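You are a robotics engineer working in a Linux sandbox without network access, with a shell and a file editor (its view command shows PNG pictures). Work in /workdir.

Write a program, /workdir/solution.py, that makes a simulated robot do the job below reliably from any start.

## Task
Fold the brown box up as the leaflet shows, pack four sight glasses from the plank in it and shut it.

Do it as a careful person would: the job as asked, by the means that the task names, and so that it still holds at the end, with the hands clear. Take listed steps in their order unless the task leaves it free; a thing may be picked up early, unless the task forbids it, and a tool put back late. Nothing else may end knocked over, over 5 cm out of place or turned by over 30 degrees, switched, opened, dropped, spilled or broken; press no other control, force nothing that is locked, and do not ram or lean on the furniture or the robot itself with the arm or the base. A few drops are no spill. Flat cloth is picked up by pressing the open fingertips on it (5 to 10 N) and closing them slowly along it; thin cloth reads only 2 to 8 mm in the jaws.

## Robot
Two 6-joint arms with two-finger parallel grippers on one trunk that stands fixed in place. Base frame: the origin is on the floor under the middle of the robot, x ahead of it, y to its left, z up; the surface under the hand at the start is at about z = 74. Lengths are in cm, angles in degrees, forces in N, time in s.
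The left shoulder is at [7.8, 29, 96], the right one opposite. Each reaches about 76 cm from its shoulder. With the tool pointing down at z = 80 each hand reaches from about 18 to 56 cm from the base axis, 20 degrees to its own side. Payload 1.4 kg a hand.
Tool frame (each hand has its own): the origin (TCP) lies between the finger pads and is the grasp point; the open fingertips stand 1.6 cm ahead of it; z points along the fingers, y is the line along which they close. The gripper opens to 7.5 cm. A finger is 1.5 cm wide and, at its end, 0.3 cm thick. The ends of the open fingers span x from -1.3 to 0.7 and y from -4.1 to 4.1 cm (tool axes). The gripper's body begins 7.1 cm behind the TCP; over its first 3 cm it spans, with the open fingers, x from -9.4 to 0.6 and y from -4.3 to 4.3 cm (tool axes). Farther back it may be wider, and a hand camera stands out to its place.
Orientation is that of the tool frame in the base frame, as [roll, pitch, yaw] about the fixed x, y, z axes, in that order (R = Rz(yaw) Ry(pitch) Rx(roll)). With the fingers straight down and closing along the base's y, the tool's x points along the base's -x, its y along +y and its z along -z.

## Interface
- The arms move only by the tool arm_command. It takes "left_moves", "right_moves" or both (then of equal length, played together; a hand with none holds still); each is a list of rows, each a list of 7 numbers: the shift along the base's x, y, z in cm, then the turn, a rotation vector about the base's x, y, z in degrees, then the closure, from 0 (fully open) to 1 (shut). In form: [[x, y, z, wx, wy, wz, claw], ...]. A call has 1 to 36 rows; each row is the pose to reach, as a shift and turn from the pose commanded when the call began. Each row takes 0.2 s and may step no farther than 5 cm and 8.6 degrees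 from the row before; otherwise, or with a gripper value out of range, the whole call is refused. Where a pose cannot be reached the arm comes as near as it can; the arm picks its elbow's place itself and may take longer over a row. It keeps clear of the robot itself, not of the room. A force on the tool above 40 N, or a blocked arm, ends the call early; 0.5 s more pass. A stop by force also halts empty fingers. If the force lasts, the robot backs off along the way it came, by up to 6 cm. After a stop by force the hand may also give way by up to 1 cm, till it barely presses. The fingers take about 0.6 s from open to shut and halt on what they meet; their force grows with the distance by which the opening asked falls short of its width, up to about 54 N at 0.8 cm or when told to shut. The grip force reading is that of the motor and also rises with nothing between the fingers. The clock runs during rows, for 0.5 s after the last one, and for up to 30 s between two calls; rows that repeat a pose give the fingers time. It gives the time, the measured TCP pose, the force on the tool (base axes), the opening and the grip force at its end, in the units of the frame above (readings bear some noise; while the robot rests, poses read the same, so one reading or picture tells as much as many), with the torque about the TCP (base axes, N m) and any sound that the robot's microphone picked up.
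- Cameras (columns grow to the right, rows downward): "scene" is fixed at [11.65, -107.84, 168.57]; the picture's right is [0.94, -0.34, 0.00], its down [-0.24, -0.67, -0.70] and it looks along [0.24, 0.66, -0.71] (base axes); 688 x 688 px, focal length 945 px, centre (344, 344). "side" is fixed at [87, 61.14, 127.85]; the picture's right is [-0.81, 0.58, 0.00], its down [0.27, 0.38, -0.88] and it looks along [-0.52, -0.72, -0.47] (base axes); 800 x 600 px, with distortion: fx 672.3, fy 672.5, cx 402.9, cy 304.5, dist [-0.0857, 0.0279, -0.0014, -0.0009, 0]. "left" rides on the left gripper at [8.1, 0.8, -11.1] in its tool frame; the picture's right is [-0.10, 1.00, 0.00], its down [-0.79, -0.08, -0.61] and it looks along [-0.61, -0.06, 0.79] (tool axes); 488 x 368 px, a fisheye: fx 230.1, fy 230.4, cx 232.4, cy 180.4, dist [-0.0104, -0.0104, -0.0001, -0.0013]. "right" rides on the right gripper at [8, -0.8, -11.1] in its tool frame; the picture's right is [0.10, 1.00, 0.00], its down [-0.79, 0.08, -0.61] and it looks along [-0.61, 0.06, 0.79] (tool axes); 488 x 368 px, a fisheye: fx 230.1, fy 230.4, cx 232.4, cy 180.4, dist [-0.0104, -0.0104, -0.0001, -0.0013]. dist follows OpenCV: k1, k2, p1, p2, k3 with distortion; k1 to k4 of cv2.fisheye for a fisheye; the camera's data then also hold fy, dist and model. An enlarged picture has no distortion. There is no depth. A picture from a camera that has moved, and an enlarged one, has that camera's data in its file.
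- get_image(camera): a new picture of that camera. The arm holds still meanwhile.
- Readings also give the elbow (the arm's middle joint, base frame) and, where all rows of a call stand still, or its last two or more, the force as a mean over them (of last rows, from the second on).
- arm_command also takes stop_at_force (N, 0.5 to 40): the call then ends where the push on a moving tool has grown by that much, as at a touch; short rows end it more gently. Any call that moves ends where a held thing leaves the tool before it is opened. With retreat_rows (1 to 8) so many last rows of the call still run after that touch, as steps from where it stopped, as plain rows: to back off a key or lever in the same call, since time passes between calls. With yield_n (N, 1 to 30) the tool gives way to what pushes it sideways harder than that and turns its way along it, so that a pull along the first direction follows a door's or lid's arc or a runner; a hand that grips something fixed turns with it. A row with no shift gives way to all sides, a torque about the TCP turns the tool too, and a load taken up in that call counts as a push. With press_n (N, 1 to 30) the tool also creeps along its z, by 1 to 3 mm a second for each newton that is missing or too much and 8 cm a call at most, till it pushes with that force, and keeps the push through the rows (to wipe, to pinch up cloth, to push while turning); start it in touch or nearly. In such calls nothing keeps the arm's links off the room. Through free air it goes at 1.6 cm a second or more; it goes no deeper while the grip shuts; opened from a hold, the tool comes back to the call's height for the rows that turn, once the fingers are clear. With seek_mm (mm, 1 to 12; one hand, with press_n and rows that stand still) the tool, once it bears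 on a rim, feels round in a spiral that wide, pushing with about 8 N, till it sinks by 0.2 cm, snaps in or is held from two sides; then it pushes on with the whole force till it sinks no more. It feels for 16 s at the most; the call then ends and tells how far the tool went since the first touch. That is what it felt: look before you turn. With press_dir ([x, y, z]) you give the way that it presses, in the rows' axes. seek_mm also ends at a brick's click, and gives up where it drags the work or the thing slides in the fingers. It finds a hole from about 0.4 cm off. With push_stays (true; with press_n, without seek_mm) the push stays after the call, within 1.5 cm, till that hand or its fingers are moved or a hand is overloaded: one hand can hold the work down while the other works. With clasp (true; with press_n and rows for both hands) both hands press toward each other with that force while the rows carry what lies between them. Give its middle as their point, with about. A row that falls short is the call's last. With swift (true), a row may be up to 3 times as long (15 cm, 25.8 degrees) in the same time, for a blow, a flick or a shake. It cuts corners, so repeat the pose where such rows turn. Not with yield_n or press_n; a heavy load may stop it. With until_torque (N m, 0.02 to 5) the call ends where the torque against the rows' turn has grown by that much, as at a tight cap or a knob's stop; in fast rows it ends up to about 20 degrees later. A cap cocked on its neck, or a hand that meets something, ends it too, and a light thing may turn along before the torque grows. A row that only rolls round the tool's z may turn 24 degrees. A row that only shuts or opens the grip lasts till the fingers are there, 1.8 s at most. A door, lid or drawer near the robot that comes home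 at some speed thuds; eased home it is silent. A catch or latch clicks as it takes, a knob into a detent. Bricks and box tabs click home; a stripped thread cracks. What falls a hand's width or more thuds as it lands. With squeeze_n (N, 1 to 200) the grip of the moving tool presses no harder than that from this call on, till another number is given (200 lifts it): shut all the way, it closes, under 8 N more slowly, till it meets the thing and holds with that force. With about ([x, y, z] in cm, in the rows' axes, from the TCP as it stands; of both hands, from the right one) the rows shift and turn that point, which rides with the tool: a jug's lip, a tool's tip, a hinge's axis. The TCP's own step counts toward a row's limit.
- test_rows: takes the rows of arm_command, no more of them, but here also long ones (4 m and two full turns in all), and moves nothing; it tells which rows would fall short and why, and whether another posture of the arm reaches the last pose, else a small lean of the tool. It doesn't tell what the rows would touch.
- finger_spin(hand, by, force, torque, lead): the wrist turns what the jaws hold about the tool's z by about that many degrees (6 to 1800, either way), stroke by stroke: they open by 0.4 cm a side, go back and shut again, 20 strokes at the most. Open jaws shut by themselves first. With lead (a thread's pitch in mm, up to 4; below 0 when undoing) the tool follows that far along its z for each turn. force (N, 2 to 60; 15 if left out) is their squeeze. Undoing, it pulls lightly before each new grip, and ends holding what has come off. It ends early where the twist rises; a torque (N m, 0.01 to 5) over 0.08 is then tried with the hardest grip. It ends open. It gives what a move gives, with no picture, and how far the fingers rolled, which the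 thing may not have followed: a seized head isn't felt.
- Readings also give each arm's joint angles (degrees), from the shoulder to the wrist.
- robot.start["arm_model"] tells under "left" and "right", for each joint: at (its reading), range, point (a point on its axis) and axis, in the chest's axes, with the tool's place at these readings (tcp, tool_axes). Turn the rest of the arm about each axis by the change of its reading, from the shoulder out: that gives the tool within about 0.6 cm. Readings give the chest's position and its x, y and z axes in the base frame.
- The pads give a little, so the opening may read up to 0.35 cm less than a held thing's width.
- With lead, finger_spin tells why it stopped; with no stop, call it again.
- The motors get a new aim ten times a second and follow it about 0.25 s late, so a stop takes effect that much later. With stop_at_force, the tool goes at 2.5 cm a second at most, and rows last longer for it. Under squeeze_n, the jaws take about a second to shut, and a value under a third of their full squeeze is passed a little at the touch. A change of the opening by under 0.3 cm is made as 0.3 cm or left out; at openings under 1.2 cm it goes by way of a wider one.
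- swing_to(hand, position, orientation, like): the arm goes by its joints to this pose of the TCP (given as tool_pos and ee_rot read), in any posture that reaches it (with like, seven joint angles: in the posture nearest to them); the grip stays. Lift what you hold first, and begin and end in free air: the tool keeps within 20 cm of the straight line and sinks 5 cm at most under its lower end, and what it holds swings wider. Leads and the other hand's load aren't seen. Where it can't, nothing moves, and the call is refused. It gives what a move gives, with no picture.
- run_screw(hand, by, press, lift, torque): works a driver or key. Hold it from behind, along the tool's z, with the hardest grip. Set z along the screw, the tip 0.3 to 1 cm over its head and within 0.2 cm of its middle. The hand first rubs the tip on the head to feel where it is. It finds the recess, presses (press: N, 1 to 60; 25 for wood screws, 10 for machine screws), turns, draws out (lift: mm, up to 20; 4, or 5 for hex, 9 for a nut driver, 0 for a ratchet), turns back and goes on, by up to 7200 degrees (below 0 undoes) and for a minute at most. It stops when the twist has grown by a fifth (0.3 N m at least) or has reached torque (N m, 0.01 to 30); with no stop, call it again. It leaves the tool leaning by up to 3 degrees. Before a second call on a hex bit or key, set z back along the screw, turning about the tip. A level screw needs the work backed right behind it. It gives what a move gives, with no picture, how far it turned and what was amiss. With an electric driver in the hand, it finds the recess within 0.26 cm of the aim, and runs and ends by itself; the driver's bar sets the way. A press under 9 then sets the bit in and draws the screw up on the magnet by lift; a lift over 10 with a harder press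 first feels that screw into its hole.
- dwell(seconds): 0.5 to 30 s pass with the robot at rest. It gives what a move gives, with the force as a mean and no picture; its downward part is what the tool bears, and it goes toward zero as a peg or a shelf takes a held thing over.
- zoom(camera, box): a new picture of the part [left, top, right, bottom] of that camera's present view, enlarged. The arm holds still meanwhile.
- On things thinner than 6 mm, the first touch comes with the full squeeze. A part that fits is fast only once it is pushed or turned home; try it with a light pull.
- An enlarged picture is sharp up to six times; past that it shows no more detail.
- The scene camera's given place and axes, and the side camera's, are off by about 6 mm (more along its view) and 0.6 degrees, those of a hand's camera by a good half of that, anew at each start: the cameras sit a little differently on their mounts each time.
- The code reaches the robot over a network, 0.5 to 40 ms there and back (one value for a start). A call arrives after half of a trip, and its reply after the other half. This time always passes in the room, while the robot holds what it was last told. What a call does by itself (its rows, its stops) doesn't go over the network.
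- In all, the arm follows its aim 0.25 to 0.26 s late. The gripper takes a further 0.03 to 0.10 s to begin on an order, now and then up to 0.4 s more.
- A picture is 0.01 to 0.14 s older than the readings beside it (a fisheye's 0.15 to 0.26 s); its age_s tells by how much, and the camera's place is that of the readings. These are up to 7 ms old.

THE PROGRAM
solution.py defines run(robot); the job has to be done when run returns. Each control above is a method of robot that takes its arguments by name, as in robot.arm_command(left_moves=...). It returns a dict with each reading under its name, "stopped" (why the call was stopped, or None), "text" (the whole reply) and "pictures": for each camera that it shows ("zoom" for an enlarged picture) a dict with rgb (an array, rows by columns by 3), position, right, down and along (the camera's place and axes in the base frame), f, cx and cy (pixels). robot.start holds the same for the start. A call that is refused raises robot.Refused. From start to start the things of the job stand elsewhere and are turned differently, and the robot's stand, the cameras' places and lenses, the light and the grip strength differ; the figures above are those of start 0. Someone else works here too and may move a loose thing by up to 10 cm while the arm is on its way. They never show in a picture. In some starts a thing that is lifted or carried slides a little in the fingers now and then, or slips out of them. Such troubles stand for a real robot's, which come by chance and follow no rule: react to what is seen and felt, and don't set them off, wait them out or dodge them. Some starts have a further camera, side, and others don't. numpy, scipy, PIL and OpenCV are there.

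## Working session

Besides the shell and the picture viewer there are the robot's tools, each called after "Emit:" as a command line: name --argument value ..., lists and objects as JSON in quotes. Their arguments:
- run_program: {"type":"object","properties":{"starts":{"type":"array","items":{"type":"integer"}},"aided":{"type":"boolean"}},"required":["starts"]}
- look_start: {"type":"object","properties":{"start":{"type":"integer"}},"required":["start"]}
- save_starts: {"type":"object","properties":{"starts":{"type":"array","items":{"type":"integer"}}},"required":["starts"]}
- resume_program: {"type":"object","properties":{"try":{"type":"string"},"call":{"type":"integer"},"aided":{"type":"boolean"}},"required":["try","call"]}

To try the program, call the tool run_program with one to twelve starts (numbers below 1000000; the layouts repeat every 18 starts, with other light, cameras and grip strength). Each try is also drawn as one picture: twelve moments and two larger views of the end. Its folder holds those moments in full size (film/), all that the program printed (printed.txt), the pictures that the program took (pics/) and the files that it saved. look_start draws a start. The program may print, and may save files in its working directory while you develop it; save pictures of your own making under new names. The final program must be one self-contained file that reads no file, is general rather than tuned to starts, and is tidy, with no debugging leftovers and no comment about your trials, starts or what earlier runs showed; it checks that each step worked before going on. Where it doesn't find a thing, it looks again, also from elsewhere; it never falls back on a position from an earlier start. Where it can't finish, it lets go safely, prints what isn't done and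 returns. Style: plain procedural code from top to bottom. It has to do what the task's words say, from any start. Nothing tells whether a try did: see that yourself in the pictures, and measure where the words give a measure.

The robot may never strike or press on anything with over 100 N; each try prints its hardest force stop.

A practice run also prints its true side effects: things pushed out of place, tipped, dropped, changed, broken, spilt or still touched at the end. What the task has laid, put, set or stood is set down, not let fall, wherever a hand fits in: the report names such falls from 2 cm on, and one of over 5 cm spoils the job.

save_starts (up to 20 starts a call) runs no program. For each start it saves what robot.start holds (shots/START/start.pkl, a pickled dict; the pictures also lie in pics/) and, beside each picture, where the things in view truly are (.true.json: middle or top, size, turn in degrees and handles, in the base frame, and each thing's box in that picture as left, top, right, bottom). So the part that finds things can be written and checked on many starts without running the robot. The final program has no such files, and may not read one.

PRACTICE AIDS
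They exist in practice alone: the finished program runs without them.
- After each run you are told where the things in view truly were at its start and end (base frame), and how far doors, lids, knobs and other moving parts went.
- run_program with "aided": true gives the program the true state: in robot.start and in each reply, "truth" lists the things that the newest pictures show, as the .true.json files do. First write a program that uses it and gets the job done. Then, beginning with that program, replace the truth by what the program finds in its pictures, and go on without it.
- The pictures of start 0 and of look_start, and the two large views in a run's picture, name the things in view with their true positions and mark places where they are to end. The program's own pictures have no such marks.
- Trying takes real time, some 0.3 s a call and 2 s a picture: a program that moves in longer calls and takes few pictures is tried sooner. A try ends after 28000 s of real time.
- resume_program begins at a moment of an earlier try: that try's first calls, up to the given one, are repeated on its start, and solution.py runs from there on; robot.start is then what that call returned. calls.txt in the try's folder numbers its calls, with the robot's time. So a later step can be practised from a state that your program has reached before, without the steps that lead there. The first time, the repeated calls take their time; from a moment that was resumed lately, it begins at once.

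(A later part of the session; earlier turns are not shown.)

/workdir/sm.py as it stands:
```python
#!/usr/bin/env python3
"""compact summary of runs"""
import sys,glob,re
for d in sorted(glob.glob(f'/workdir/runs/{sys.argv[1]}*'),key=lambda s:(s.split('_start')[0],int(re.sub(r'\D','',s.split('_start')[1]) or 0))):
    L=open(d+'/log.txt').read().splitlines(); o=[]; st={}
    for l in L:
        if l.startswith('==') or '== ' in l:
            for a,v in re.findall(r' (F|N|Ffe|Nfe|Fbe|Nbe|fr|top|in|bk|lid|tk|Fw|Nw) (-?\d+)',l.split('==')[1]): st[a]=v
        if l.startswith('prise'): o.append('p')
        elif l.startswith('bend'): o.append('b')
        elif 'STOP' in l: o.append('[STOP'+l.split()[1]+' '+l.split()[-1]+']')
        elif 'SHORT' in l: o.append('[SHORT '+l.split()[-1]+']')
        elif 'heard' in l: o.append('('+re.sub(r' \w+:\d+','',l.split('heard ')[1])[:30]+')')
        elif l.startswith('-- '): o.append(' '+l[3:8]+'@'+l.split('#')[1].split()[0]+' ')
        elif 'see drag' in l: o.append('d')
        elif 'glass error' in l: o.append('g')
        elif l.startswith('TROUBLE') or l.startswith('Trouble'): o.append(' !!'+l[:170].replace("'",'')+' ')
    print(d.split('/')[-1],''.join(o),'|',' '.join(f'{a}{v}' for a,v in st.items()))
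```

```bash
cd /workdir; ./sm.py 104 | cut -c1-900; for d in runs/104*; do echo "## $d"; grep -A3 -E "== 90 " $d/log.txt | head -4 | cut -c1-170; done
```

```text
104_start54  calib@43 d[STOP97 prise_wall:1156]pdb[STOP197 bend_wall:1183][STOP228 bend_wall:1178]bpbbd[STOP427 bend_wall:1183]db raise@504  turn_@576 (click, click) make_@642  fold_@775  bend_@796 gggg pack_@906  shut_@977  | N88 Nbe88 F89 Fbe89 Ffe92 Nfe88 fr90 top89 in92 Fw95 lid95 Nw96 tk85 bk87
104_start56  calib@44 dpdbbpbb raise@307  turn_@373 [STOP0.9 push_on:1298](click, click) make_@441  fold_@563  bend_@585 gggg pack_@700  shut_@759  | N87 Nbe88 F90 Fbe89 Nfe89 Ffe91 fr91 top83 in94 Fw95 lid95 tk85 Nw96 bk88
104_start57  calib@43 dppdbb[STOP260 bend_wall:1183]pbbbb raise@454  turn_@518  !!Trouble: the inner wall has not rolled over the ears  !!Trouble: the inner wall has not rolled over the ears  !!Trouble: the front wall does not give way  !!Trouble: the front wall does not give way  !!TROUBLE gave up []  | N92 Nbe89 F81 Fbe89 Ffe88 Nfe89 fr48 top42 in63
104_start59  calib@43 ddpdb[STOP208 bend_wall:1189][STOP213 bend_wall:1189]bdbpbb raise@406  turn_@473 [STOP0.6 push_on:1298][SHORT click_tabs:1351](click, click) make_@539  fold_@683  bend_@703 ggg[SHORT go:776][SHORT pick_glass:1631][SHORT pick_glass:1631][SHORT pick_glass:1631][SHORT pick_glass:1633][SHORT pick_glass:1633][SHORT pick_glass:1633][SHORT pick_glass:1633] !!Trouble: an arm could not get where it was sent [SHORT pick_glass:1631][SHORT pick_glass:1631][SHORT pick_glass:1631][SHORT pick_glass:1631][SHORT pick_glass:1633][SHORT pick_glass:1633][SHORT pick_glass:1633][SHORT pick_glass:1633] !!Trouble: an arm could not get where it was sent [SHORT pick_glass:1631][SHORT trim:329][SHORT pick_glass:1633][SHORT pick_glass:1633][SHORT pick_glass:1633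][SHORT pick_glass:1633][SHORT pick_glass:1631][SHORT pick_glass:1631][SHORT pick_glass:1631][SHORT pick_glass:1631][SHORT pick_glass:
104_start60  calib@44 pddb[STOP191 bend_wall:1189]bdbbpbbdbb raise@526  turn_@605 [STOP0.5 push_on:1298](click, click) make_@670  fold_@803  bend_@821 gggg pack_@929  shut_@992  | N89 Nfe90 F89 Fbe89 Ffe88 Nbe89 fr91 top89 in91 Fw93 lid93 tk85 Nw96 bk87
104_start61  calib@44 dpb[STOP168 bend_wall:1189]bdbpbbbb raise@454  turn_@525 [SHORT go:776](click, click) make_@591  fold_@720  bend_@738 gggg pack_@858  shut_@923  | N89 Nbe88 Nfe89 F90 Fbe90 Ffe92 fr90 top90 in88 Fw94 tk88 Nw96 bk87 lid95
104_start62  calib@44 dpdb[STOP190 bend_wall:1189]bd[STOP250 bend_wall:1183]bpbbb raise@464  turn_@526 (click, click) make_@596  fold_@732  bend_@752 gggg pack_@868  shut_@930  | N90 Nbe89 Nfe89 F89 Fbe89 Ffe91 fr91 top86 in91 Fw96 lid95 tk85 Nw96 bk87
104_start65  calib@43 ddppd[STOP216 bend_wall:1178]bb[STOP293 bend_wall:1189]bpbbb raise@516  turn_@590 [STOP0.7 push_on:1298](click, click) make_@664  fold_@796  bend_@816 gggg pack_@928  shut_@993  | N88 Nbe88 Nfe89 F89 Fbe89 Ffe91 fr91 top89 in91 lid95 Fw90 tk85 Nw97 bk87
104_start67  calib@43 pdbbdbbp[STOP337 bend_wall:1183]bdbb raise@492  turn_@581  !!Trouble: the inner wall has not rolled over the ears [STOP-1.5 push_on:1298][STOP656 push_on:1298][STOPSTOP push_on:1298] !!Trouble: the hand found nothing to bear on  !!Trouble: the box is not to be seen as it should be  !!Trouble: an ear has not gone in  !!TROUBLE gave up []  | N80 Nbe48 Nfe80 F81 Fbe51 Ffe150 fr96 top42 in36
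104_start68  calib@44 pdb[STOP158 bend_wall:1189]bdbpb[STOP340 bend_wall:1183]b raise@382  turn_@449 (click, click) make_@514  fold_@645  bend_@662 gggg pack_@766  shut_@830  | N90 Nbe90 Nfe89 F90 Fbe89 Ffe90 fr89 top86 in93 bk90 Fw96 tk85 Nw96 lid93
104_start70  calib@44 dpdbbpbb[STOP303 raise_wall:1215]dbb raise@417  turn_@481 [SHORT go:776](click, click)[STOP542 click_tabs:1352] make_@554 [SHORT crease_flap:1458][SHORT crease_flap:1462] fold_@682  bend_@701 gggg pack_@816  shut_@881  | N88 Nbe89 Nfe90 F89 Fbe90 Ffe90 fr90 top78 in101 bk87 lid94 tk86 Fw96 Nw96
104_start71  calib@43 dpdbdbdbpbbd[STOP448 bend_wall:1189]bb raise@500  turn_@583 (click, click) make_@654  fold_@776  bend_@798 gggg pack_@909  shut_@971  | N88 Nbe90 Nfe89 F89 Fbe89 Ffe91 fr90 top88 in92 Fw92 tk85 Nw96 bk86 lid95
## runs/104_start54
-0.1 -0.1 -0.2 == 90 #600 t768 box 37.3 -18.4 -10 (e 0.57 0.42 -0.1) F 89 Nfe 88 fr 87 top 5 in 3
   l -3.90 8.40 7.62 |e 0.1 -0.3 0.1 |r -1 -0 -0 |F -1 2 0 | 0.0 41.1
   r 7.84 -4.11 1.22 |e -0.5 -0.1 -0.2 |r 1 2 1 |F 1 -1 7 | 0.2 54.2
0.7 0.8 0.7 0.8 1.2 0.2 == shut #608 t778 box 37.3 -18.4 -10 (e 0.57 0.42 -0.1) N 88 fr 90 top 70 in 110
## runs/104_start56
0.3 0.3 0.1 == 90 #395 t548 box 41.1 -18.5 -4 (e 0.41 0.17 -0.1) F 90 fr 86 top 4 in 3
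   l -4.02 8.74 7.48 |e -0.0 0.1 -0.0 |r -0 0 0 |F -2 3 0 | 0.0 37.7
   r 8.00 -3.98 1.23 |e -0.4 0.0 -0.2 |r 0 1 1 |F 1 -3 9 | 0.21 51.3
1.0 0.9 0.7 0.4 0.2    STOP 401 stopped in row 1 (left hand): the held thing left the tool;  succeeds:1798 make_front:1371 roll_front:1323 push_on:1298
## runs/104_start57
0.2 0.2 0.0 == 90 #543 t723 box 38.6 -18.2 -3 (e 0.24 0.26 -1.6) F 90 fr 88 top 4 in 3
   l -4.09 8.63 7.42 |e -0.1 -0.0 -0.1 |r -0 -0 -0 |F -2 3 1 | 0.0 39.6
   r 8.32 -3.71 1.24 |e -0.0 0.3 -0.2 |r 1 1 2 |F -0 -2 10 | 0.2 57.2
0.7 0.7 0.5 0.8 1.2 1.3 == shut #551 t731 box 38.6 -18.2 -3 (e 0.24 0.26 -1.6) N 92 Ffe 96 Nfe 97 fr 91 top 31 in 113
## runs/104_start59
0.1 0.0 -0.1 == 90 #492 t659 box 38.2 -13.9 -18 (e -0.76 -0.31 -1.9) F 91 fr 90 top 3 bk 3
   l -4.04 8.54 7.37 |e -0.0 -0.1 -0.1 |r -0 0 -0 |F -0 0 -2 | 0.0 39.7
   r 8.11 -3.65 1.35 |e -0.1 0.4 -0.0 |r 1 0 2 |F 1 -3 11 | 0.22 51.4
0.6 0.6 0.6 0.4 0.3    STOP 498 stopped in row 1 (left hand): the held thing left the tool;  succeeds:1798 make_front:1371 roll_front:1323 push_on:1298
## runs/104_start60
0.3 0.4 0.2 == 90 #629 t838 box 38.5 -15.5 -1 (e 0.38 -1.50 -1.6) F 89 fr 91 top 6 in 4
   l -4.06 8.70 7.38 |e -0.1 0.1 -0.1 |r 0 0 0 |F -0 3 2 | 0.0 39.5
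   r 7.72 -3.46 1.33 |e -0.4 0.5 -0.1 |r 2 2 1 |F 1 -3 10 | 0.22 60.4
0.4 0.5 0.4 0.6 0.0    STOP 635 stopped in row 1 (left hand): the held thing left the tool;  succeeds:1798 make_front:1371 roll_front:1323 push_on:1298
## runs/104_start61
0.2 0.2 0.1 == 90 #550 t724 box 36.9 -19.6 -3 (e 1.03 -0.33 -1.9) F 90 fr 88 top 4 in 3
   l -4.04 8.58 7.56 |e -0.0 -0.1 0.1 |r -0 -0 -1 |F -1 3 0 | 0.0 41.9
   r 7.95 -3.92 1.28 |e -0.2 0.1 -0.1 |r 1 0 2 |F 1 -4 10 | 0.21 53.9
0.6 0.7 0.4 0.1 0.0 0.2 == shut #558 t734 box 36.9 -19.6 -3 (e 1.03 -0.33 -1.9) N 89 top 69 in 111
## runs/104_start62
0.3 0.3 0.1 == 90 #550 t728 box 38.6 -17.3 -2 (e 0.28 -0.03 -1.9) F 89 fr 91 top 6 in 5
   l -3.93 8.67 7.46 |e 0.1 0.0 -0.0 |r 0 -0 -0 |F -3 4 2 | 0.0 40.2
   r 7.94 -3.55 1.29 |e -0.3 0.4 -0.1 |r 2 1 1 |F 1 -2 8 | 0.21 53.4
0.5 0.5 0.3 0.1 0.1 0.3 == shut #558 t737 box 38.6 -17.4 -2 (e 0.28 0.07 -1.9) N 90 top 69 in 111
## runs/104_start65
0.2 0.3 0.4 == 90 #616 t785 box 40.5 -19.6 -4 (e 1.03 -0.52 -1.1) F 89 fr 91 top 10 in 8
   l -3.93 8.25 7.72 |e 0.1 -0.4 0.2 |r -0 -1 -0 |F 1 4 0 | 0.0 44.9
   r 7.78 -3.75 1.11 |e -0.5 0.2 -0.3 |r 2 2 1 |F 2 -2 8 | 0.22 57.7
0.8 0.7 0.7 0.5    STOP 621 stopped in row 3 (left hand): the held thing left the tool;  succeeds:1798 make_front:1371 roll_front:1323 push_on:1298
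## runs/104_start67
0.2 0.2 0.1 == 90 #606 t783 box 39.6 -19.8 -1 (e 0.34 1.44 -0.5) F 90 fr 82 top 5 in 4
   l -4.02 8.70 7.24 |e -0.0 0.0 -0.3 |r 0 -0 -0 |F -1 3 -2 | 0.0 43.1
   r 7.82 -4.08 1.24 |e -0.5 -0.1 -0.2 |r 0 1 1 |F -0 -4 9 | 0.22 56.1
0.2 0.3 0.3 0.5 0.6 0.6 == shut #614 t792 box 39.6 -19.7 -1 (e 0.34 1.34 -0.5) N 88 fr 89 top 82 in 83
## runs/104_start68
0.2 0.2 0.2 == 90 #473 t648 box 38.6 -13.2 -9 (e -0.19 -0.17 -1.5) F 90 fr 89 top 4 in 3 bk 3
   l -4.05 8.55 7.49 |e -0.1 -0.1 -0.0 |r -0 0 -0 |F 1 1 -2 | 0.0 45.3
   r 8.04 -3.73 1.19 |e -0.3 0.3 -0.2 |r 1 1 2 |F 1 -3 11 | 0.21 58.9
0.8 0.8 0.7 0.5 0.5 0.5 == shut #481 t657 box 38.6 -13.2 -9 (e -0.19 -0.17 -1.5) N 90 top 70 in 110
## runs/104_start70
0.2 0.1 0.1 == 90 #504 t687 box 37.6 -25.6 -3 (e 0.31 0.78 -0.7) F 89 fr 86 top 5 in 4 bk 3
   l -4.06 8.62 7.61 |e -0.1 -0.0 0.1 |r -0 -0 0 |F -1 5 1 | 0.0 39.8
   r 7.44 -3.96 1.24 |e -0.7 0.0 -0.2 |r 1 2 1 |F -0 -4 9 | 0.22 51.9
1.0 1.0 1.0 0.5 0.4 0.5 == shut #512 t697 box 37.7 -25.5 -3 (e 0.21 0.68 -0.7) N 88 fr 90 top 69 in 111
## runs/104_start71
0.0 -0.0 -0.2 == 90 #607 t806 box 39.0 -17.9 -1 (e 0.58 0.80 -0.8) F 89 fr 87 top 5 in 3
   l -4.02 8.52 7.65 |e -0.0 -0.1 0.1 |r -0 -0 -0 |F 0 1 2 | 0.0 42.1
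   r 7.68 -3.96 1.31 |e -0.7 0.0 -0.1 |r 1 2 1 |F 1 -2 6 | 0.2 53.8
0.8 0.7 0.7 0.4 0.4 0.4 == shut #615 t815 box 39.1 -17.9 -1 (e 0.48 0.80 -0.8) N 88 fr 90 top 72 in 108
```

```bash
cd /workdir && for s in 57 67; do echo "## $s"; awk '/-- turn_ears_in/{f=1} f' runs/104_start$s/log.txt | cut -c1-175 | head -32; grep -E "roll_front:13[0-9][0-9]" runs/104_start$s/trace.txt | sed -E 's/succeeds:[0-9]+ //; s/make_front:[0-9]+ //' | cut -c1-165 | awk '/push_on/{f=1} f' | head -15; done
```

```text
## 57
-- turn_ears_in done #518 t688 cpu 10
== see approach:1012 #525 t699 box 38.8 -18.2 -5 (e 0.04 0.26 0.4) Ffe 92(96)
  pinch r 8.49 -4.06 1.34 |e -0.1 -0.1 -0.1 |r -0 0 -0 |F -1 -1 -0 | 0.2 56.5
0.2 0.2 0.0 == 90 #543 t723 box 38.6 -18.2 -3 (e 0.24 0.26 -1.6) F 90 fr 88 top 4 in 3
   l -4.09 8.63 7.42 |e -0.1 -0.0 -0.1 |r -0 -0 -0 |F -2 3 1 | 0.0 39.6
   r 8.32 -3.71 1.24 |e -0.0 0.3 -0.2 |r 1 1 2 |F -0 -2 10 | 0.2 57.2
0.7 0.7 0.5 0.8 1.2 1.3 == shut #551 t731 box 38.6 -18.2 -3 (e 0.24 0.26 -1.6) N 92 Ffe 96 Nfe 97 fr 91 top 31 in 113
   l -3.47 7.71 3.03 |e 0.5 -0.6 1.6 |r -1 -2 1 |F -12 3 29 | 1.88 51.8
Trouble: the inner wall has not rolled over the ears
['make_front:1371', 'roll_front:1327']
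== trouble #552 t731 box 38.6 -18.2 -3 (e 0.24 0.26 -1.6)
== see take_stock:832 #561 t746 box 38.8 -18.3 -4 (e -0.27 0.55 0.0) Nfe 85(88) top 40(53) in 62(91)
== stock #561 t746 box 38.8 -18.3 -4 (e -0.27 0.55 0.0) top 40(53) in 62(91)
== see approach:1012 #566 t757 box 38.8 -18.3 -4 (e -0.09 0.64 0.3) F 81(78) N 73(75) Ffe 90(84) fr 45(44) top 40(53) in 62(91)
  pinch r 8.55 -4.06 1.28 |e -0.0 -0.1 -0.1 |r -0 0 0 |F 1 0 1 | 0.2 57.0
-0.6 -0.6 -0.6 == 90 #585 t781 box 38.7 -17.9 -3 (e 0.01 0.24 -0.7) F 91
   l -4.03 8.39 7.54 |e -0.0 -0.3 0.0 |r -0 -0 -0 |F -2 1 1 | 0.0 43.3
   r 8.43 -3.49 1.19 |e 0.1 0.5 -0.2 |r 2 0 1 |F 0 -2 12 | 0.2 56.4
-0.0 1.0 1.6 1.5 1.8 2.2 == shut #593 t790 box 38.8 -17.9 -3 (e -0.09 0.24 -0.7) N 92 Nfe 136 fr 63 top 73 in 46
   l -3.92 8.26 3.65 |e 0.1 -0.0 2.2 |r 1 -2 -1 |F -8 1 36 | 0.0 41.9
Trouble: the inner wall has not rolled over the ears
['make_front:1371', 'roll_front:1327']
== trouble #594 t790 box 38.8 -17.9 -3 (e -0.09 0.24 -0.7)
== see take_stock:832 #603 t805 box 38.9 -19.0 -3 (e -0.26 0.59 0.2) N 73(75) top 41(37) in 63(95)
== stock #603 t805 box 38.9 -19.0 -3 (e -0.26 0.59 0.2) in 63(95)
== see approach:1012 #609 t819 box 38.9 -19.0 -3 (e -0.04 0.38 0.5) F 81(78) Ffe 92(100) fr 52(56) in 63(95)
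  pinch r 8.27 -4.16 1.27 |e -0.3 -0.2 -0.1 |r -0 1 -0 |F -2 0 2 | 0.2 56.9
-0.9 -0.9 -0.8 == 90 #626 t841 box 38.6 -18.7 -2 (e 0.26 0.08 -0.5) F 90 Nfe 89
   l -4.00 8.47 7.42 |e -0.0 -0.2 -0.1 |r -0 -0 -0 |F -2 2 1 | 0.0 43.8
   r 8.21 -3.74 1.24 |e -0.1 0.3 -0.2 |r 2 1 1 |F 2 -2 11 | 0.2 57.2
0.0 1.2 2.0 1.9 2.1   lag l -4.14 5.61 3.83 |e -0.1 -0.7 2.4 |r -1 -1 -0 |F -6 2 32 | 2.4 0.0
== lag #633 t848 box 38.6 -18.7 -2 (e 0.26 0.08 -0.5) N 92 Nfe 143 fr 79 top 80 in 27
539 arm_command roll_front:1317 push_on:1298 l 35.0 -5.6 81.7 F 0 3 -3 w 0.0 g 38.8 | r 46.9 -23.3 76.9 F -3 -2 6 w 0.23 g 56.9
540 arm_command roll_front:1317 push_on:1298 l 34.9 -7.0 82.3 F 0 2 -4 w 0.0 g 38.5 | r 46.8 -23.3 76.9 F -1 -3 7 w 0.23 g 56.5
541 arm_command roll_front:1317 push_on:1298 l 34.6 -8.7 82.9 F -2 4 1 w 0.0 g 39.2 | r 46.8 -23.3 76.9 F -0 -2 6 w 0.23 g 56.9
542 arm_command roll_front:1318 l 34.6 -8.7 83.0 F -2 3 1 w 0.0 g 39.6 | r 46.3 -23.3 76.5 F -0 -2 10 w 0.2 g 57.2
543 get_image roll_front:1320 peek:1852 
544 arm_command roll_front:1323 push_on:1298 l 34.7 -9.5 82.6 F -2 4 5 w 4.38 g 0.9 | r 46.3 -23.3 76.5 F 1 -2 10 w 0.2 g 57.0
545 arm_command roll_front:1323 push_on:1298 l 34.6 -10.6 81.6 F -2 2 5 w 5.2 g 0.8 | r 46.3 -23.3 76.5 F 1 -2 9 w 0.2 g 57.2
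546 arm_command roll_front:1323 push_on:1298 l 34.5 -11.3 80.2 F -1 1 7 w 5.2 g 1.6 | r 46.3 -23.3 76.5 F 1 -2 8 w 0.2 g 57.2
547 arm_command roll_front:1323 push_on:1298 l 34.6 -11.6 79.6 F -6 8 20 w 4.25 g 0.1 | r 46.3 -23.4 76.5 F 1 -2 8 w 0.2 g 56.9
548 arm_command roll_front:1323 push_on:1298 l 34.6 -11.6 79.1 F -8 9 27 w 3.62 g 10.4 | r 46.4 -23.4 76.5 F -0 -2 8 w 0.2 g 56.5
549 arm_command roll_front:1323 push_on:1298 l 34.6 -11.2 78.6 F -8 7 28 w 2.75 g 23.6 | r 46.4 -23.4 76.5 F -1 -1 9 w 0.2 g 56.8
550 arm_command roll_front:1324 l 34.9 -10.8 78.9 F -12 4 29 w 1.88 g 51.8 | r 46.4 -23.4 76.5 F -0 -2 8 w 0.2 g 57.1
551 get_image roll_front:1325 peek:1852 
562 arm_command roll_front:1305 pinch_side:1041 pinch:1022 approach:1011 hover:782 go:776 l 33.9 11.3 95.1 F 2 -1 -0 w 7.47 g 0.0 | r 46.7 -24.0 83.2 F -4 -0 0 w 4.4
563 arm_command roll_front:1305 pinch_side:1041 pinch:1022 approach:1011 hover:784 trim:329 l 33.9 11.3 95.1 F 1 -0 -1 w 7.47 g 0.0 | r 46.4 -23.4 83.5 F -3 1 0 w 4.
## 67
-- turn_ears_in done #581 t749 cpu 10
== see approach:1012 #588 t759 box 40.0 -19.5 -2 (e -0.06 1.14 0.5) F 78(78) Ffe 87(96)
  pinch r 8.52 -4.00 1.30 |e -0.0 -0.0 -0.1 |r -0 0 -0 |F -4 -0 2 | 0.19 56.2
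0.2 0.2 0.1 == 90 #606 t783 box 39.6 -19.8 -1 (e 0.34 1.44 -0.5) F 90 fr 82 top 5 in 4
   l -4.02 8.70 7.24 |e -0.0 0.0 -0.3 |r 0 -0 -0 |F -1 3 -2 | 0.0 43.1
   r 7.82 -4.08 1.24 |e -0.5 -0.1 -0.2 |r 0 1 1 |F -0 -4 9 | 0.22 56.1
0.2 0.3 0.3 0.5 0.6 0.6 == shut #614 t792 box 39.6 -19.7 -1 (e 0.34 1.34 -0.5) N 88 fr 89 top 82 in 83
   l -3.42 7.28 2.01 |e 0.6 -1.0 0.6 |r -3 -1 1 |F -1 -2 6 | 1.57 40.6
Trouble: the inner wall has not rolled over the ears
['make_front:1371', 'roll_front:1327']
== trouble #615 t792 box 39.6 -19.7 -1 (e 0.34 1.34 -0.5)
== see take_stock:832 #624 t805 box 39.5 -19.6 -2 (e -0.15 1.66 1.4) N 80(82) top 51(63) in 41(35)
== stock #624 t805 box 39.5 -19.6 -2 (e -0.15 1.66 1.4) Fbe 87(76) Nbe 88(80) top 51(63) in 41(35)
== see approach:1012 #629 t817 box 39.5 -19.6 -2 (e -0.13 1.57 1.1) F 78(78) Ffe 87(76) Fbe 87(76) Nbe 88(80) fr 51(101) top 51(63) in 41(35)
  pinch r 8.36 -4.13 1.17 |e -0.2 -0.1 -0.2 |r -0 0 -0 |F -2 -1 -1 | 0.19 56.0
-0.5 -0.6 -0.7 == 90 #650 t842 box 39.3 -19.2 -2 (e 0.07 1.17 1.1) F 90
   l -4.05 8.55 7.51 |e -0.0 -0.1 0.0 |r -0 0 -0 |F -1 0 0 | 0.0 30.1
   r 8.01 -3.87 1.09 |e -0.4 0.1 -0.3 |r 1 1 -0 |F 1 -2 7 | 0.19 56.3
-0.5 -1.5 -2.0 -1.9    STOP 655 stopped in row 3 (left hand): the held thing left the tool;  succeeds:1798 make_front:1371 roll_front:1323 push_on:1298
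   STOP 656 stopped in row 2 (left hand): the held thing left the tool;  succeeds:1798 make_front:1371 roll_front:1323 push_on:1298
-1.5    STOP 658 stopped in row 1 (left hand): the held thing left the tool;  succeeds:1798 make_front:1371 roll_front:1323 push_on:1298
-0.9 == shut #661 t856 box 39.8 -20.5 1 tilt 1 N 76 Nfe 37 fr 1 top 74 in 18
   l -4.73 10.42 0.61 |e -0.7 2.1 -0.8 |r 5 1 4 |F -1 2 10 | 0.97 46.7
== see click_tabs:1342 #673 t867 box 38.9 -19.1 -7 (e -0.06 0.67 0.8) F 77(88) N 71(88) Nfe 36(90) Nbe 88(80) fr 10(90) top 54(75) in 30(105)
Trouble: the hand found nothing to bear on
['make_front:1372', 'click_tabs:1347', 'touch_down:340']
== trouble #691 t884 box 39.0 -19.0 -7 (e -0.16 0.57 0.8) Ffe 85
== see take_stock:832 #700 t898 box 38.9 -18.9 -6 (e -0.35 0.89 0.6) Nfe 58(90) Fbe 87(76) Nbe 88(80) top 50(-8) in 31(86)
== stock #700 t898 box 38.9 -18.9 -6 (e -0.35 0.89 0.6) Nfe 58(12) Fbe 87(80) Nbe 88(96) top 50(-8) in 31(86)
== see approach:1012 #706 t910 box 38.9 -18.9 -6 (e -0.15 0.97 1.0) F 73(88) N 71(88) Nfe 58(12) Fbe 87(80) Nbe 88(96) fr 15(17) in 31(86)
  pinch r -7.96 -5.05 1.43 |e 0.3 -0.0 0.0 |r -0 -1 -0 |F -1 1 -1 | 0.19 56.4
['T', 'near fro', '-0.36 -0.74']
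601 arm_command roll_front:1317 push_on:1298 l 36.0 -6.6 81.1 F 1 2 -3 w 0.0 g 43.3 | r 48.1 -24.3 76.7 F 0 -2 9 w 0.22 g 55.6
602 arm_command roll_front:1317 push_on:1298 l 36.0 -7.9 81.8 F 1 3 -3 w 0.0 g 43.7 | r 48.1 -24.3 76.7 F 1 -3 9 w 0.22 g 56.5
603 arm_command roll_front:1317 push_on:1298 l 35.8 -9.5 82.4 F -2 4 1 w 0.0 g 42.7 | r 48.1 -24.3 76.7 F -1 -2 7 w 0.22 g 56.1
604 arm_command roll_front:1318 l 35.8 -9.5 82.4 F -0 3 1 w 0.0 g 43.2 | r 47.5 -24.3 76.6 F 1 -4 10 w 0.22 g 56.1
605 arm_command roll_front:1319 trim:329 l 35.8 -9.6 82.4 F -1 3 -2 w 0.0 g 43.1 | r 47.6 -24.3 76.6 F -0 -4 9 w 0.22 g 56.1
606 get_image roll_front:1320 peek:1852 
607 arm_command roll_front:1323 push_on:1298 l 35.8 -9.7 81.8 F -1 5 1 w 4.43 g 0.2 | r 47.6 -24.3 76.6 F 0 -3 9 w 0.22 g 56.4
608 arm_command roll_front:1323 push_on:1298 l 35.8 -10.6 81.0 F -1 5 3 w 5.27 g 0.0 | r 47.6 -24.3 76.6 F 1 -2 8 w 0.22 g 55.8
609 arm_command roll_front:1323 push_on:1298 l 35.7 -11.4 79.9 F -1 3 7 w 5.27 g 0.9 | r 47.6 -24.3 76.5 F 1 -2 8 w 0.22 g 55.9
610 arm_command roll_front:1323 push_on:1298 l 35.8 -12.3 79.2 F -2 3 6 w 4.32 g 0.8 | r 47.6 -24.3 76.5 F 0 -2 8 w 0.22 g 55.6
611 arm_command roll_front:1323 push_on:1298 l 36.0 -12.7 78.5 F -1 2 6 w 3.21 g 1.0 | r 47.6 -24.3 76.5 F -0 -2 9 w 0.22 g 56.6
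612 arm_command roll_front:1323 push_on:1298 l 36.0 -12.3 77.9 F -1 2 6 w 2.21 g 2.5 | r 47.6 -24.3 76.5 F -0 -2 9 w 0.22 g 56.4
613 arm_command roll_front:1324 l 36.3 -11.8 77.9 F -1 -2 6 w 1.57 g 40.6 | r 47.6 -24.3 76.5 F -1 -1 7 w 0.22 g 56.4
614 get_image roll_front:1325 peek:1852 
625 arm_command roll_front:1305 pinch_side:1041 pinch:1022 approach:1011 hover:782 go:776 l 35.4 10.6 96.3 F 2 -0 -1 w 7.48 g 0.0 | r 48.1 -24.2 83.1 F -4 -0 0 w 4.5
```

```bash
cd /workdir && awk '/-- bend_back/{f=1} f' runs/104_start59/log.txt | cut -c1-215 | sed -n 20,42p; grep -h "^way" runs/104*/log.txt | awk '{print $2,$3,$4,$5,$6,$7}' | sort -k6 -n | head -12
```

```text
glass error -1.50 -0.05 0.00   glass l 1.83 27.39 1.14 |e -0.3 0.2 -0.2 |r 0 -0 0 |F -0 1 1 | 5.14 22.5
== see set_glass:1651 #792 t1070 box 37.2 -9.5 -15 (e -0.98 -0.31 -0.5) bk 17(30)
  set l 2.51 3.80 0.71 |e -0.9 0.6 -0.1 |r -1 -1 -1 |F -0 1 10 | 5.14 22.7
== see glasses_in_box:1554 #800 t1079 box 37.2 -9.5 -15 (e -0.90 -0.32 -0.2) lid 14(0)
in box [[2.4, 3.1], [-3.5, -2.7], [2.7, -2.9]]
loose [[22.3, 15.8, 74.8]]
way left 2.1 -0.01 -0.29 -0.96 22.3 15.8 74.8
   SHORT left hand out of reach, approached as far as the arm can row 15 (row 15: the arm would meet the robot's body; short by 0.4 cm and 0.0 degrees) succeeds:1798 pack_glasses:1674 close_in:1621 hover:782 go:776
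glass error -1.20 0.15 0.00    SHORT left hand out of reach, approached as far as the arm can row 3 (row 3: the arm would meet the robot's body; short by 1.6 cm and 0.0 degrees) succeeds:1798 pack_glasses:1677 pick_
   SHORT left hand out of reach, approached as far as the arm can row 1 (row 1: the arm would meet the robot's body; short by 1.7 cm and 2.0 degrees) succeeds:1798 pack_glasses:1677 pick_glass:1631
   SHORT left hand out of reach, approached as far as the arm can row 1 (row 1: the arm would meet the robot's body; short by 1.7 cm and 2.0 degrees) succeeds:1798 pack_glasses:1677 pick_glass:1631
   SHORT left hand out of reach, approached as far as the arm can row 1 (row 1: the arm would meet the robot's body; short by 0.8 cm and 1.0 degrees) succeeds:1798 pack_glasses:1677 pick_glass:1633
   SHORT left hand out of reach, approached as far as the arm can row 1 (row 1: the arm would meet the robot's body; short by 1.7 cm and 1.0 degrees) succeeds:1798 pack_glasses:1677 pick_glass:1633
   SHORT left hand out of reach, approached as far as the arm can row 1 (row 1: the arm would meet the robot's body; short by 2.4 cm and 1.0 degrees) succeeds:1798 pack_glasses:1677 pick_glass:1633
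   SHORT left hand out of reach, approached as far as the arm can row 1 (row 1: the arm would meet the robot's body; short by 3.3 cm and 1.0 degrees) succeeds:1798 pack_glasses:1677 pick_glass:1633
Trouble: an arm could not get where it was sent
['pack_glasses:1677', 'pick_glass:1633', 'move:310', 'move_hands:304', 'move_hands:304', 'move_hands:304', 'move_hands:299']
== trouble #816 t1095 box 37.2 -9.5 -15 (e -0.90 -0.32 -0.2)
== see take_stock:832 #825 t1106 box 37.2 -9.5 -15 (e -1.20 -0.56 0.4) bk 17(27) lid 14(0)
== stock #825 t1106 box 37.2 -9.5 -15 (e -1.20 -0.56 0.4) bk 17(27) lid 14(0)
== see glasses_in_box:1554 #829 t1112 box 37.2 -9.5 -15 (e -0.80 -0.39 0.0) lid 14(0)
in box [[-3.5, -2.5], [2.7, -2.6], [2.4, 3.3]]
loose [[22.3, 15.6, 74.8]]
left 3.6 -0.05 -0.00 -1.00 21.3
left 3.5 -0.05 -0.00 -1.00 21.9
left 1.9 -0.01 -0.29 -0.96 22.2
left 1.9 -0.01 -0.29 -0.96 22.2
left 2.1 -0.01 -0.29 -0.96 22.3
left 2.1 -0.01 -0.29 -0.96 22.3
left 2.3 -0.01 -0.29 -0.96 22.5
left 4.3 0.15 -0.34 -0.93 27.7
left 4.3 0.22 -0.30 -0.93 29.2
left 4.3 0.22 -0.30 -0.93 29.8
left 4.2 0.27 -0.45 -0.85 30.1
left 4.3 0.24 -0.29 -0.93 30.1
```

```bash
cd /workdir; ls; wc -l p?.py; cat all.sh mk.py; ls runs 2>/dev/null | tail -5
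```

```text
all.sh
c1.py
c10.py
c11.py
c2.py
c3.py
c4.py
c5.py
c6.py
c7.py
c8.py
c9.py
cal.pkl
crop.py
dbg.py
dd.sh
dry.py
dry_extra.py
dry_extra2.py
e1.py
e2.py
ed.py
flex.pkl
kin.py
l.sh
lg.py
log.pkl
log2.pkl
mk.py
mont.py
old
p1.py
p2.py
p3.py
p4.py
p5.py
p6.py
p7.py
pics
rect.py
runs
shots
sm.py
solution.py
start0
t.py
view
ws.py
x1.py
x2.py
x3.py
x4.py
y1.py
y2.py
z1.py
z10.py
z11.py
z12.py
z13.py
z2.py
z3.py
z4.py
z5.py
z6.py
z7.py
z8.py
z9.py
  376 p1.py
  359 p2.py
  251 p3.py
  245 p4.py
  296 p5.py
  239 p6.py
   47 p7.py
 1813 total
#!/bin/bash
# all.sh [-r RUN@CALL] [first step number] [last]
cd /workdir; pre=(); while [[ $1 == -* ]]; do pre+=("$1" "$2"); shift 2; done
./mk.py "${pre[@]}" $(seq ${1:-0} ${2:-7})
#!/usr/bin/env python3
"""mk.py [-r checkpoint] [-x extra.py] step step ...   |   mk.py final"""
import pickle,sys,glob,base64,zlib,os
os.chdir('/workdir'); a=sys.argv[1:]
src=''.join(open(f).read() for f in sorted(glob.glob('p[1-9].py')))
if a!=['final']:
    res={}; extra=''
    while a and a[0] in ('-r','-x'):
        if a[0]=='-r':
            run,call=a[1].split('@'); call=int(call); f=max(g for g in glob.glob(f'runs/{run}/cp*') if int(g.split('/cp')[1][:4])<=call); s,d=pickle.load(open(f,'rb'))
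            if int(f.split('/cp')[1][:4])<call:
                o=pickle.load(open(f'runs/{run}/look{call:04d}.pkl','rb')); s['box']=o['box']; s.update(o.get('state',{'retake':1})); d.update(calls=call,T=o['T'])
            when=float(next(l for l in open(f'runs/{run}/calls.txt') if l.split()[0]==str(call)).split()[1]); print(f,when); res[when]=base64.b64encode(zlib.compress(pickle.dumps((s,d)))).decode()
        else: extra+=open(a[1]).read()
        a=a[2:]
    src+=open('dbg.py').read()+extra+f'DEV={a!r}\nRESUME={res!r}\n'
if a==['final']: src=''.join(l for l in src.splitlines(True) if not l.rstrip().endswith('# dev'))
compile(src,'solution.py','exec'); open('solution.py','w').write(src)
104_start67
104_start68
104_start70
104_start71
900_x
```

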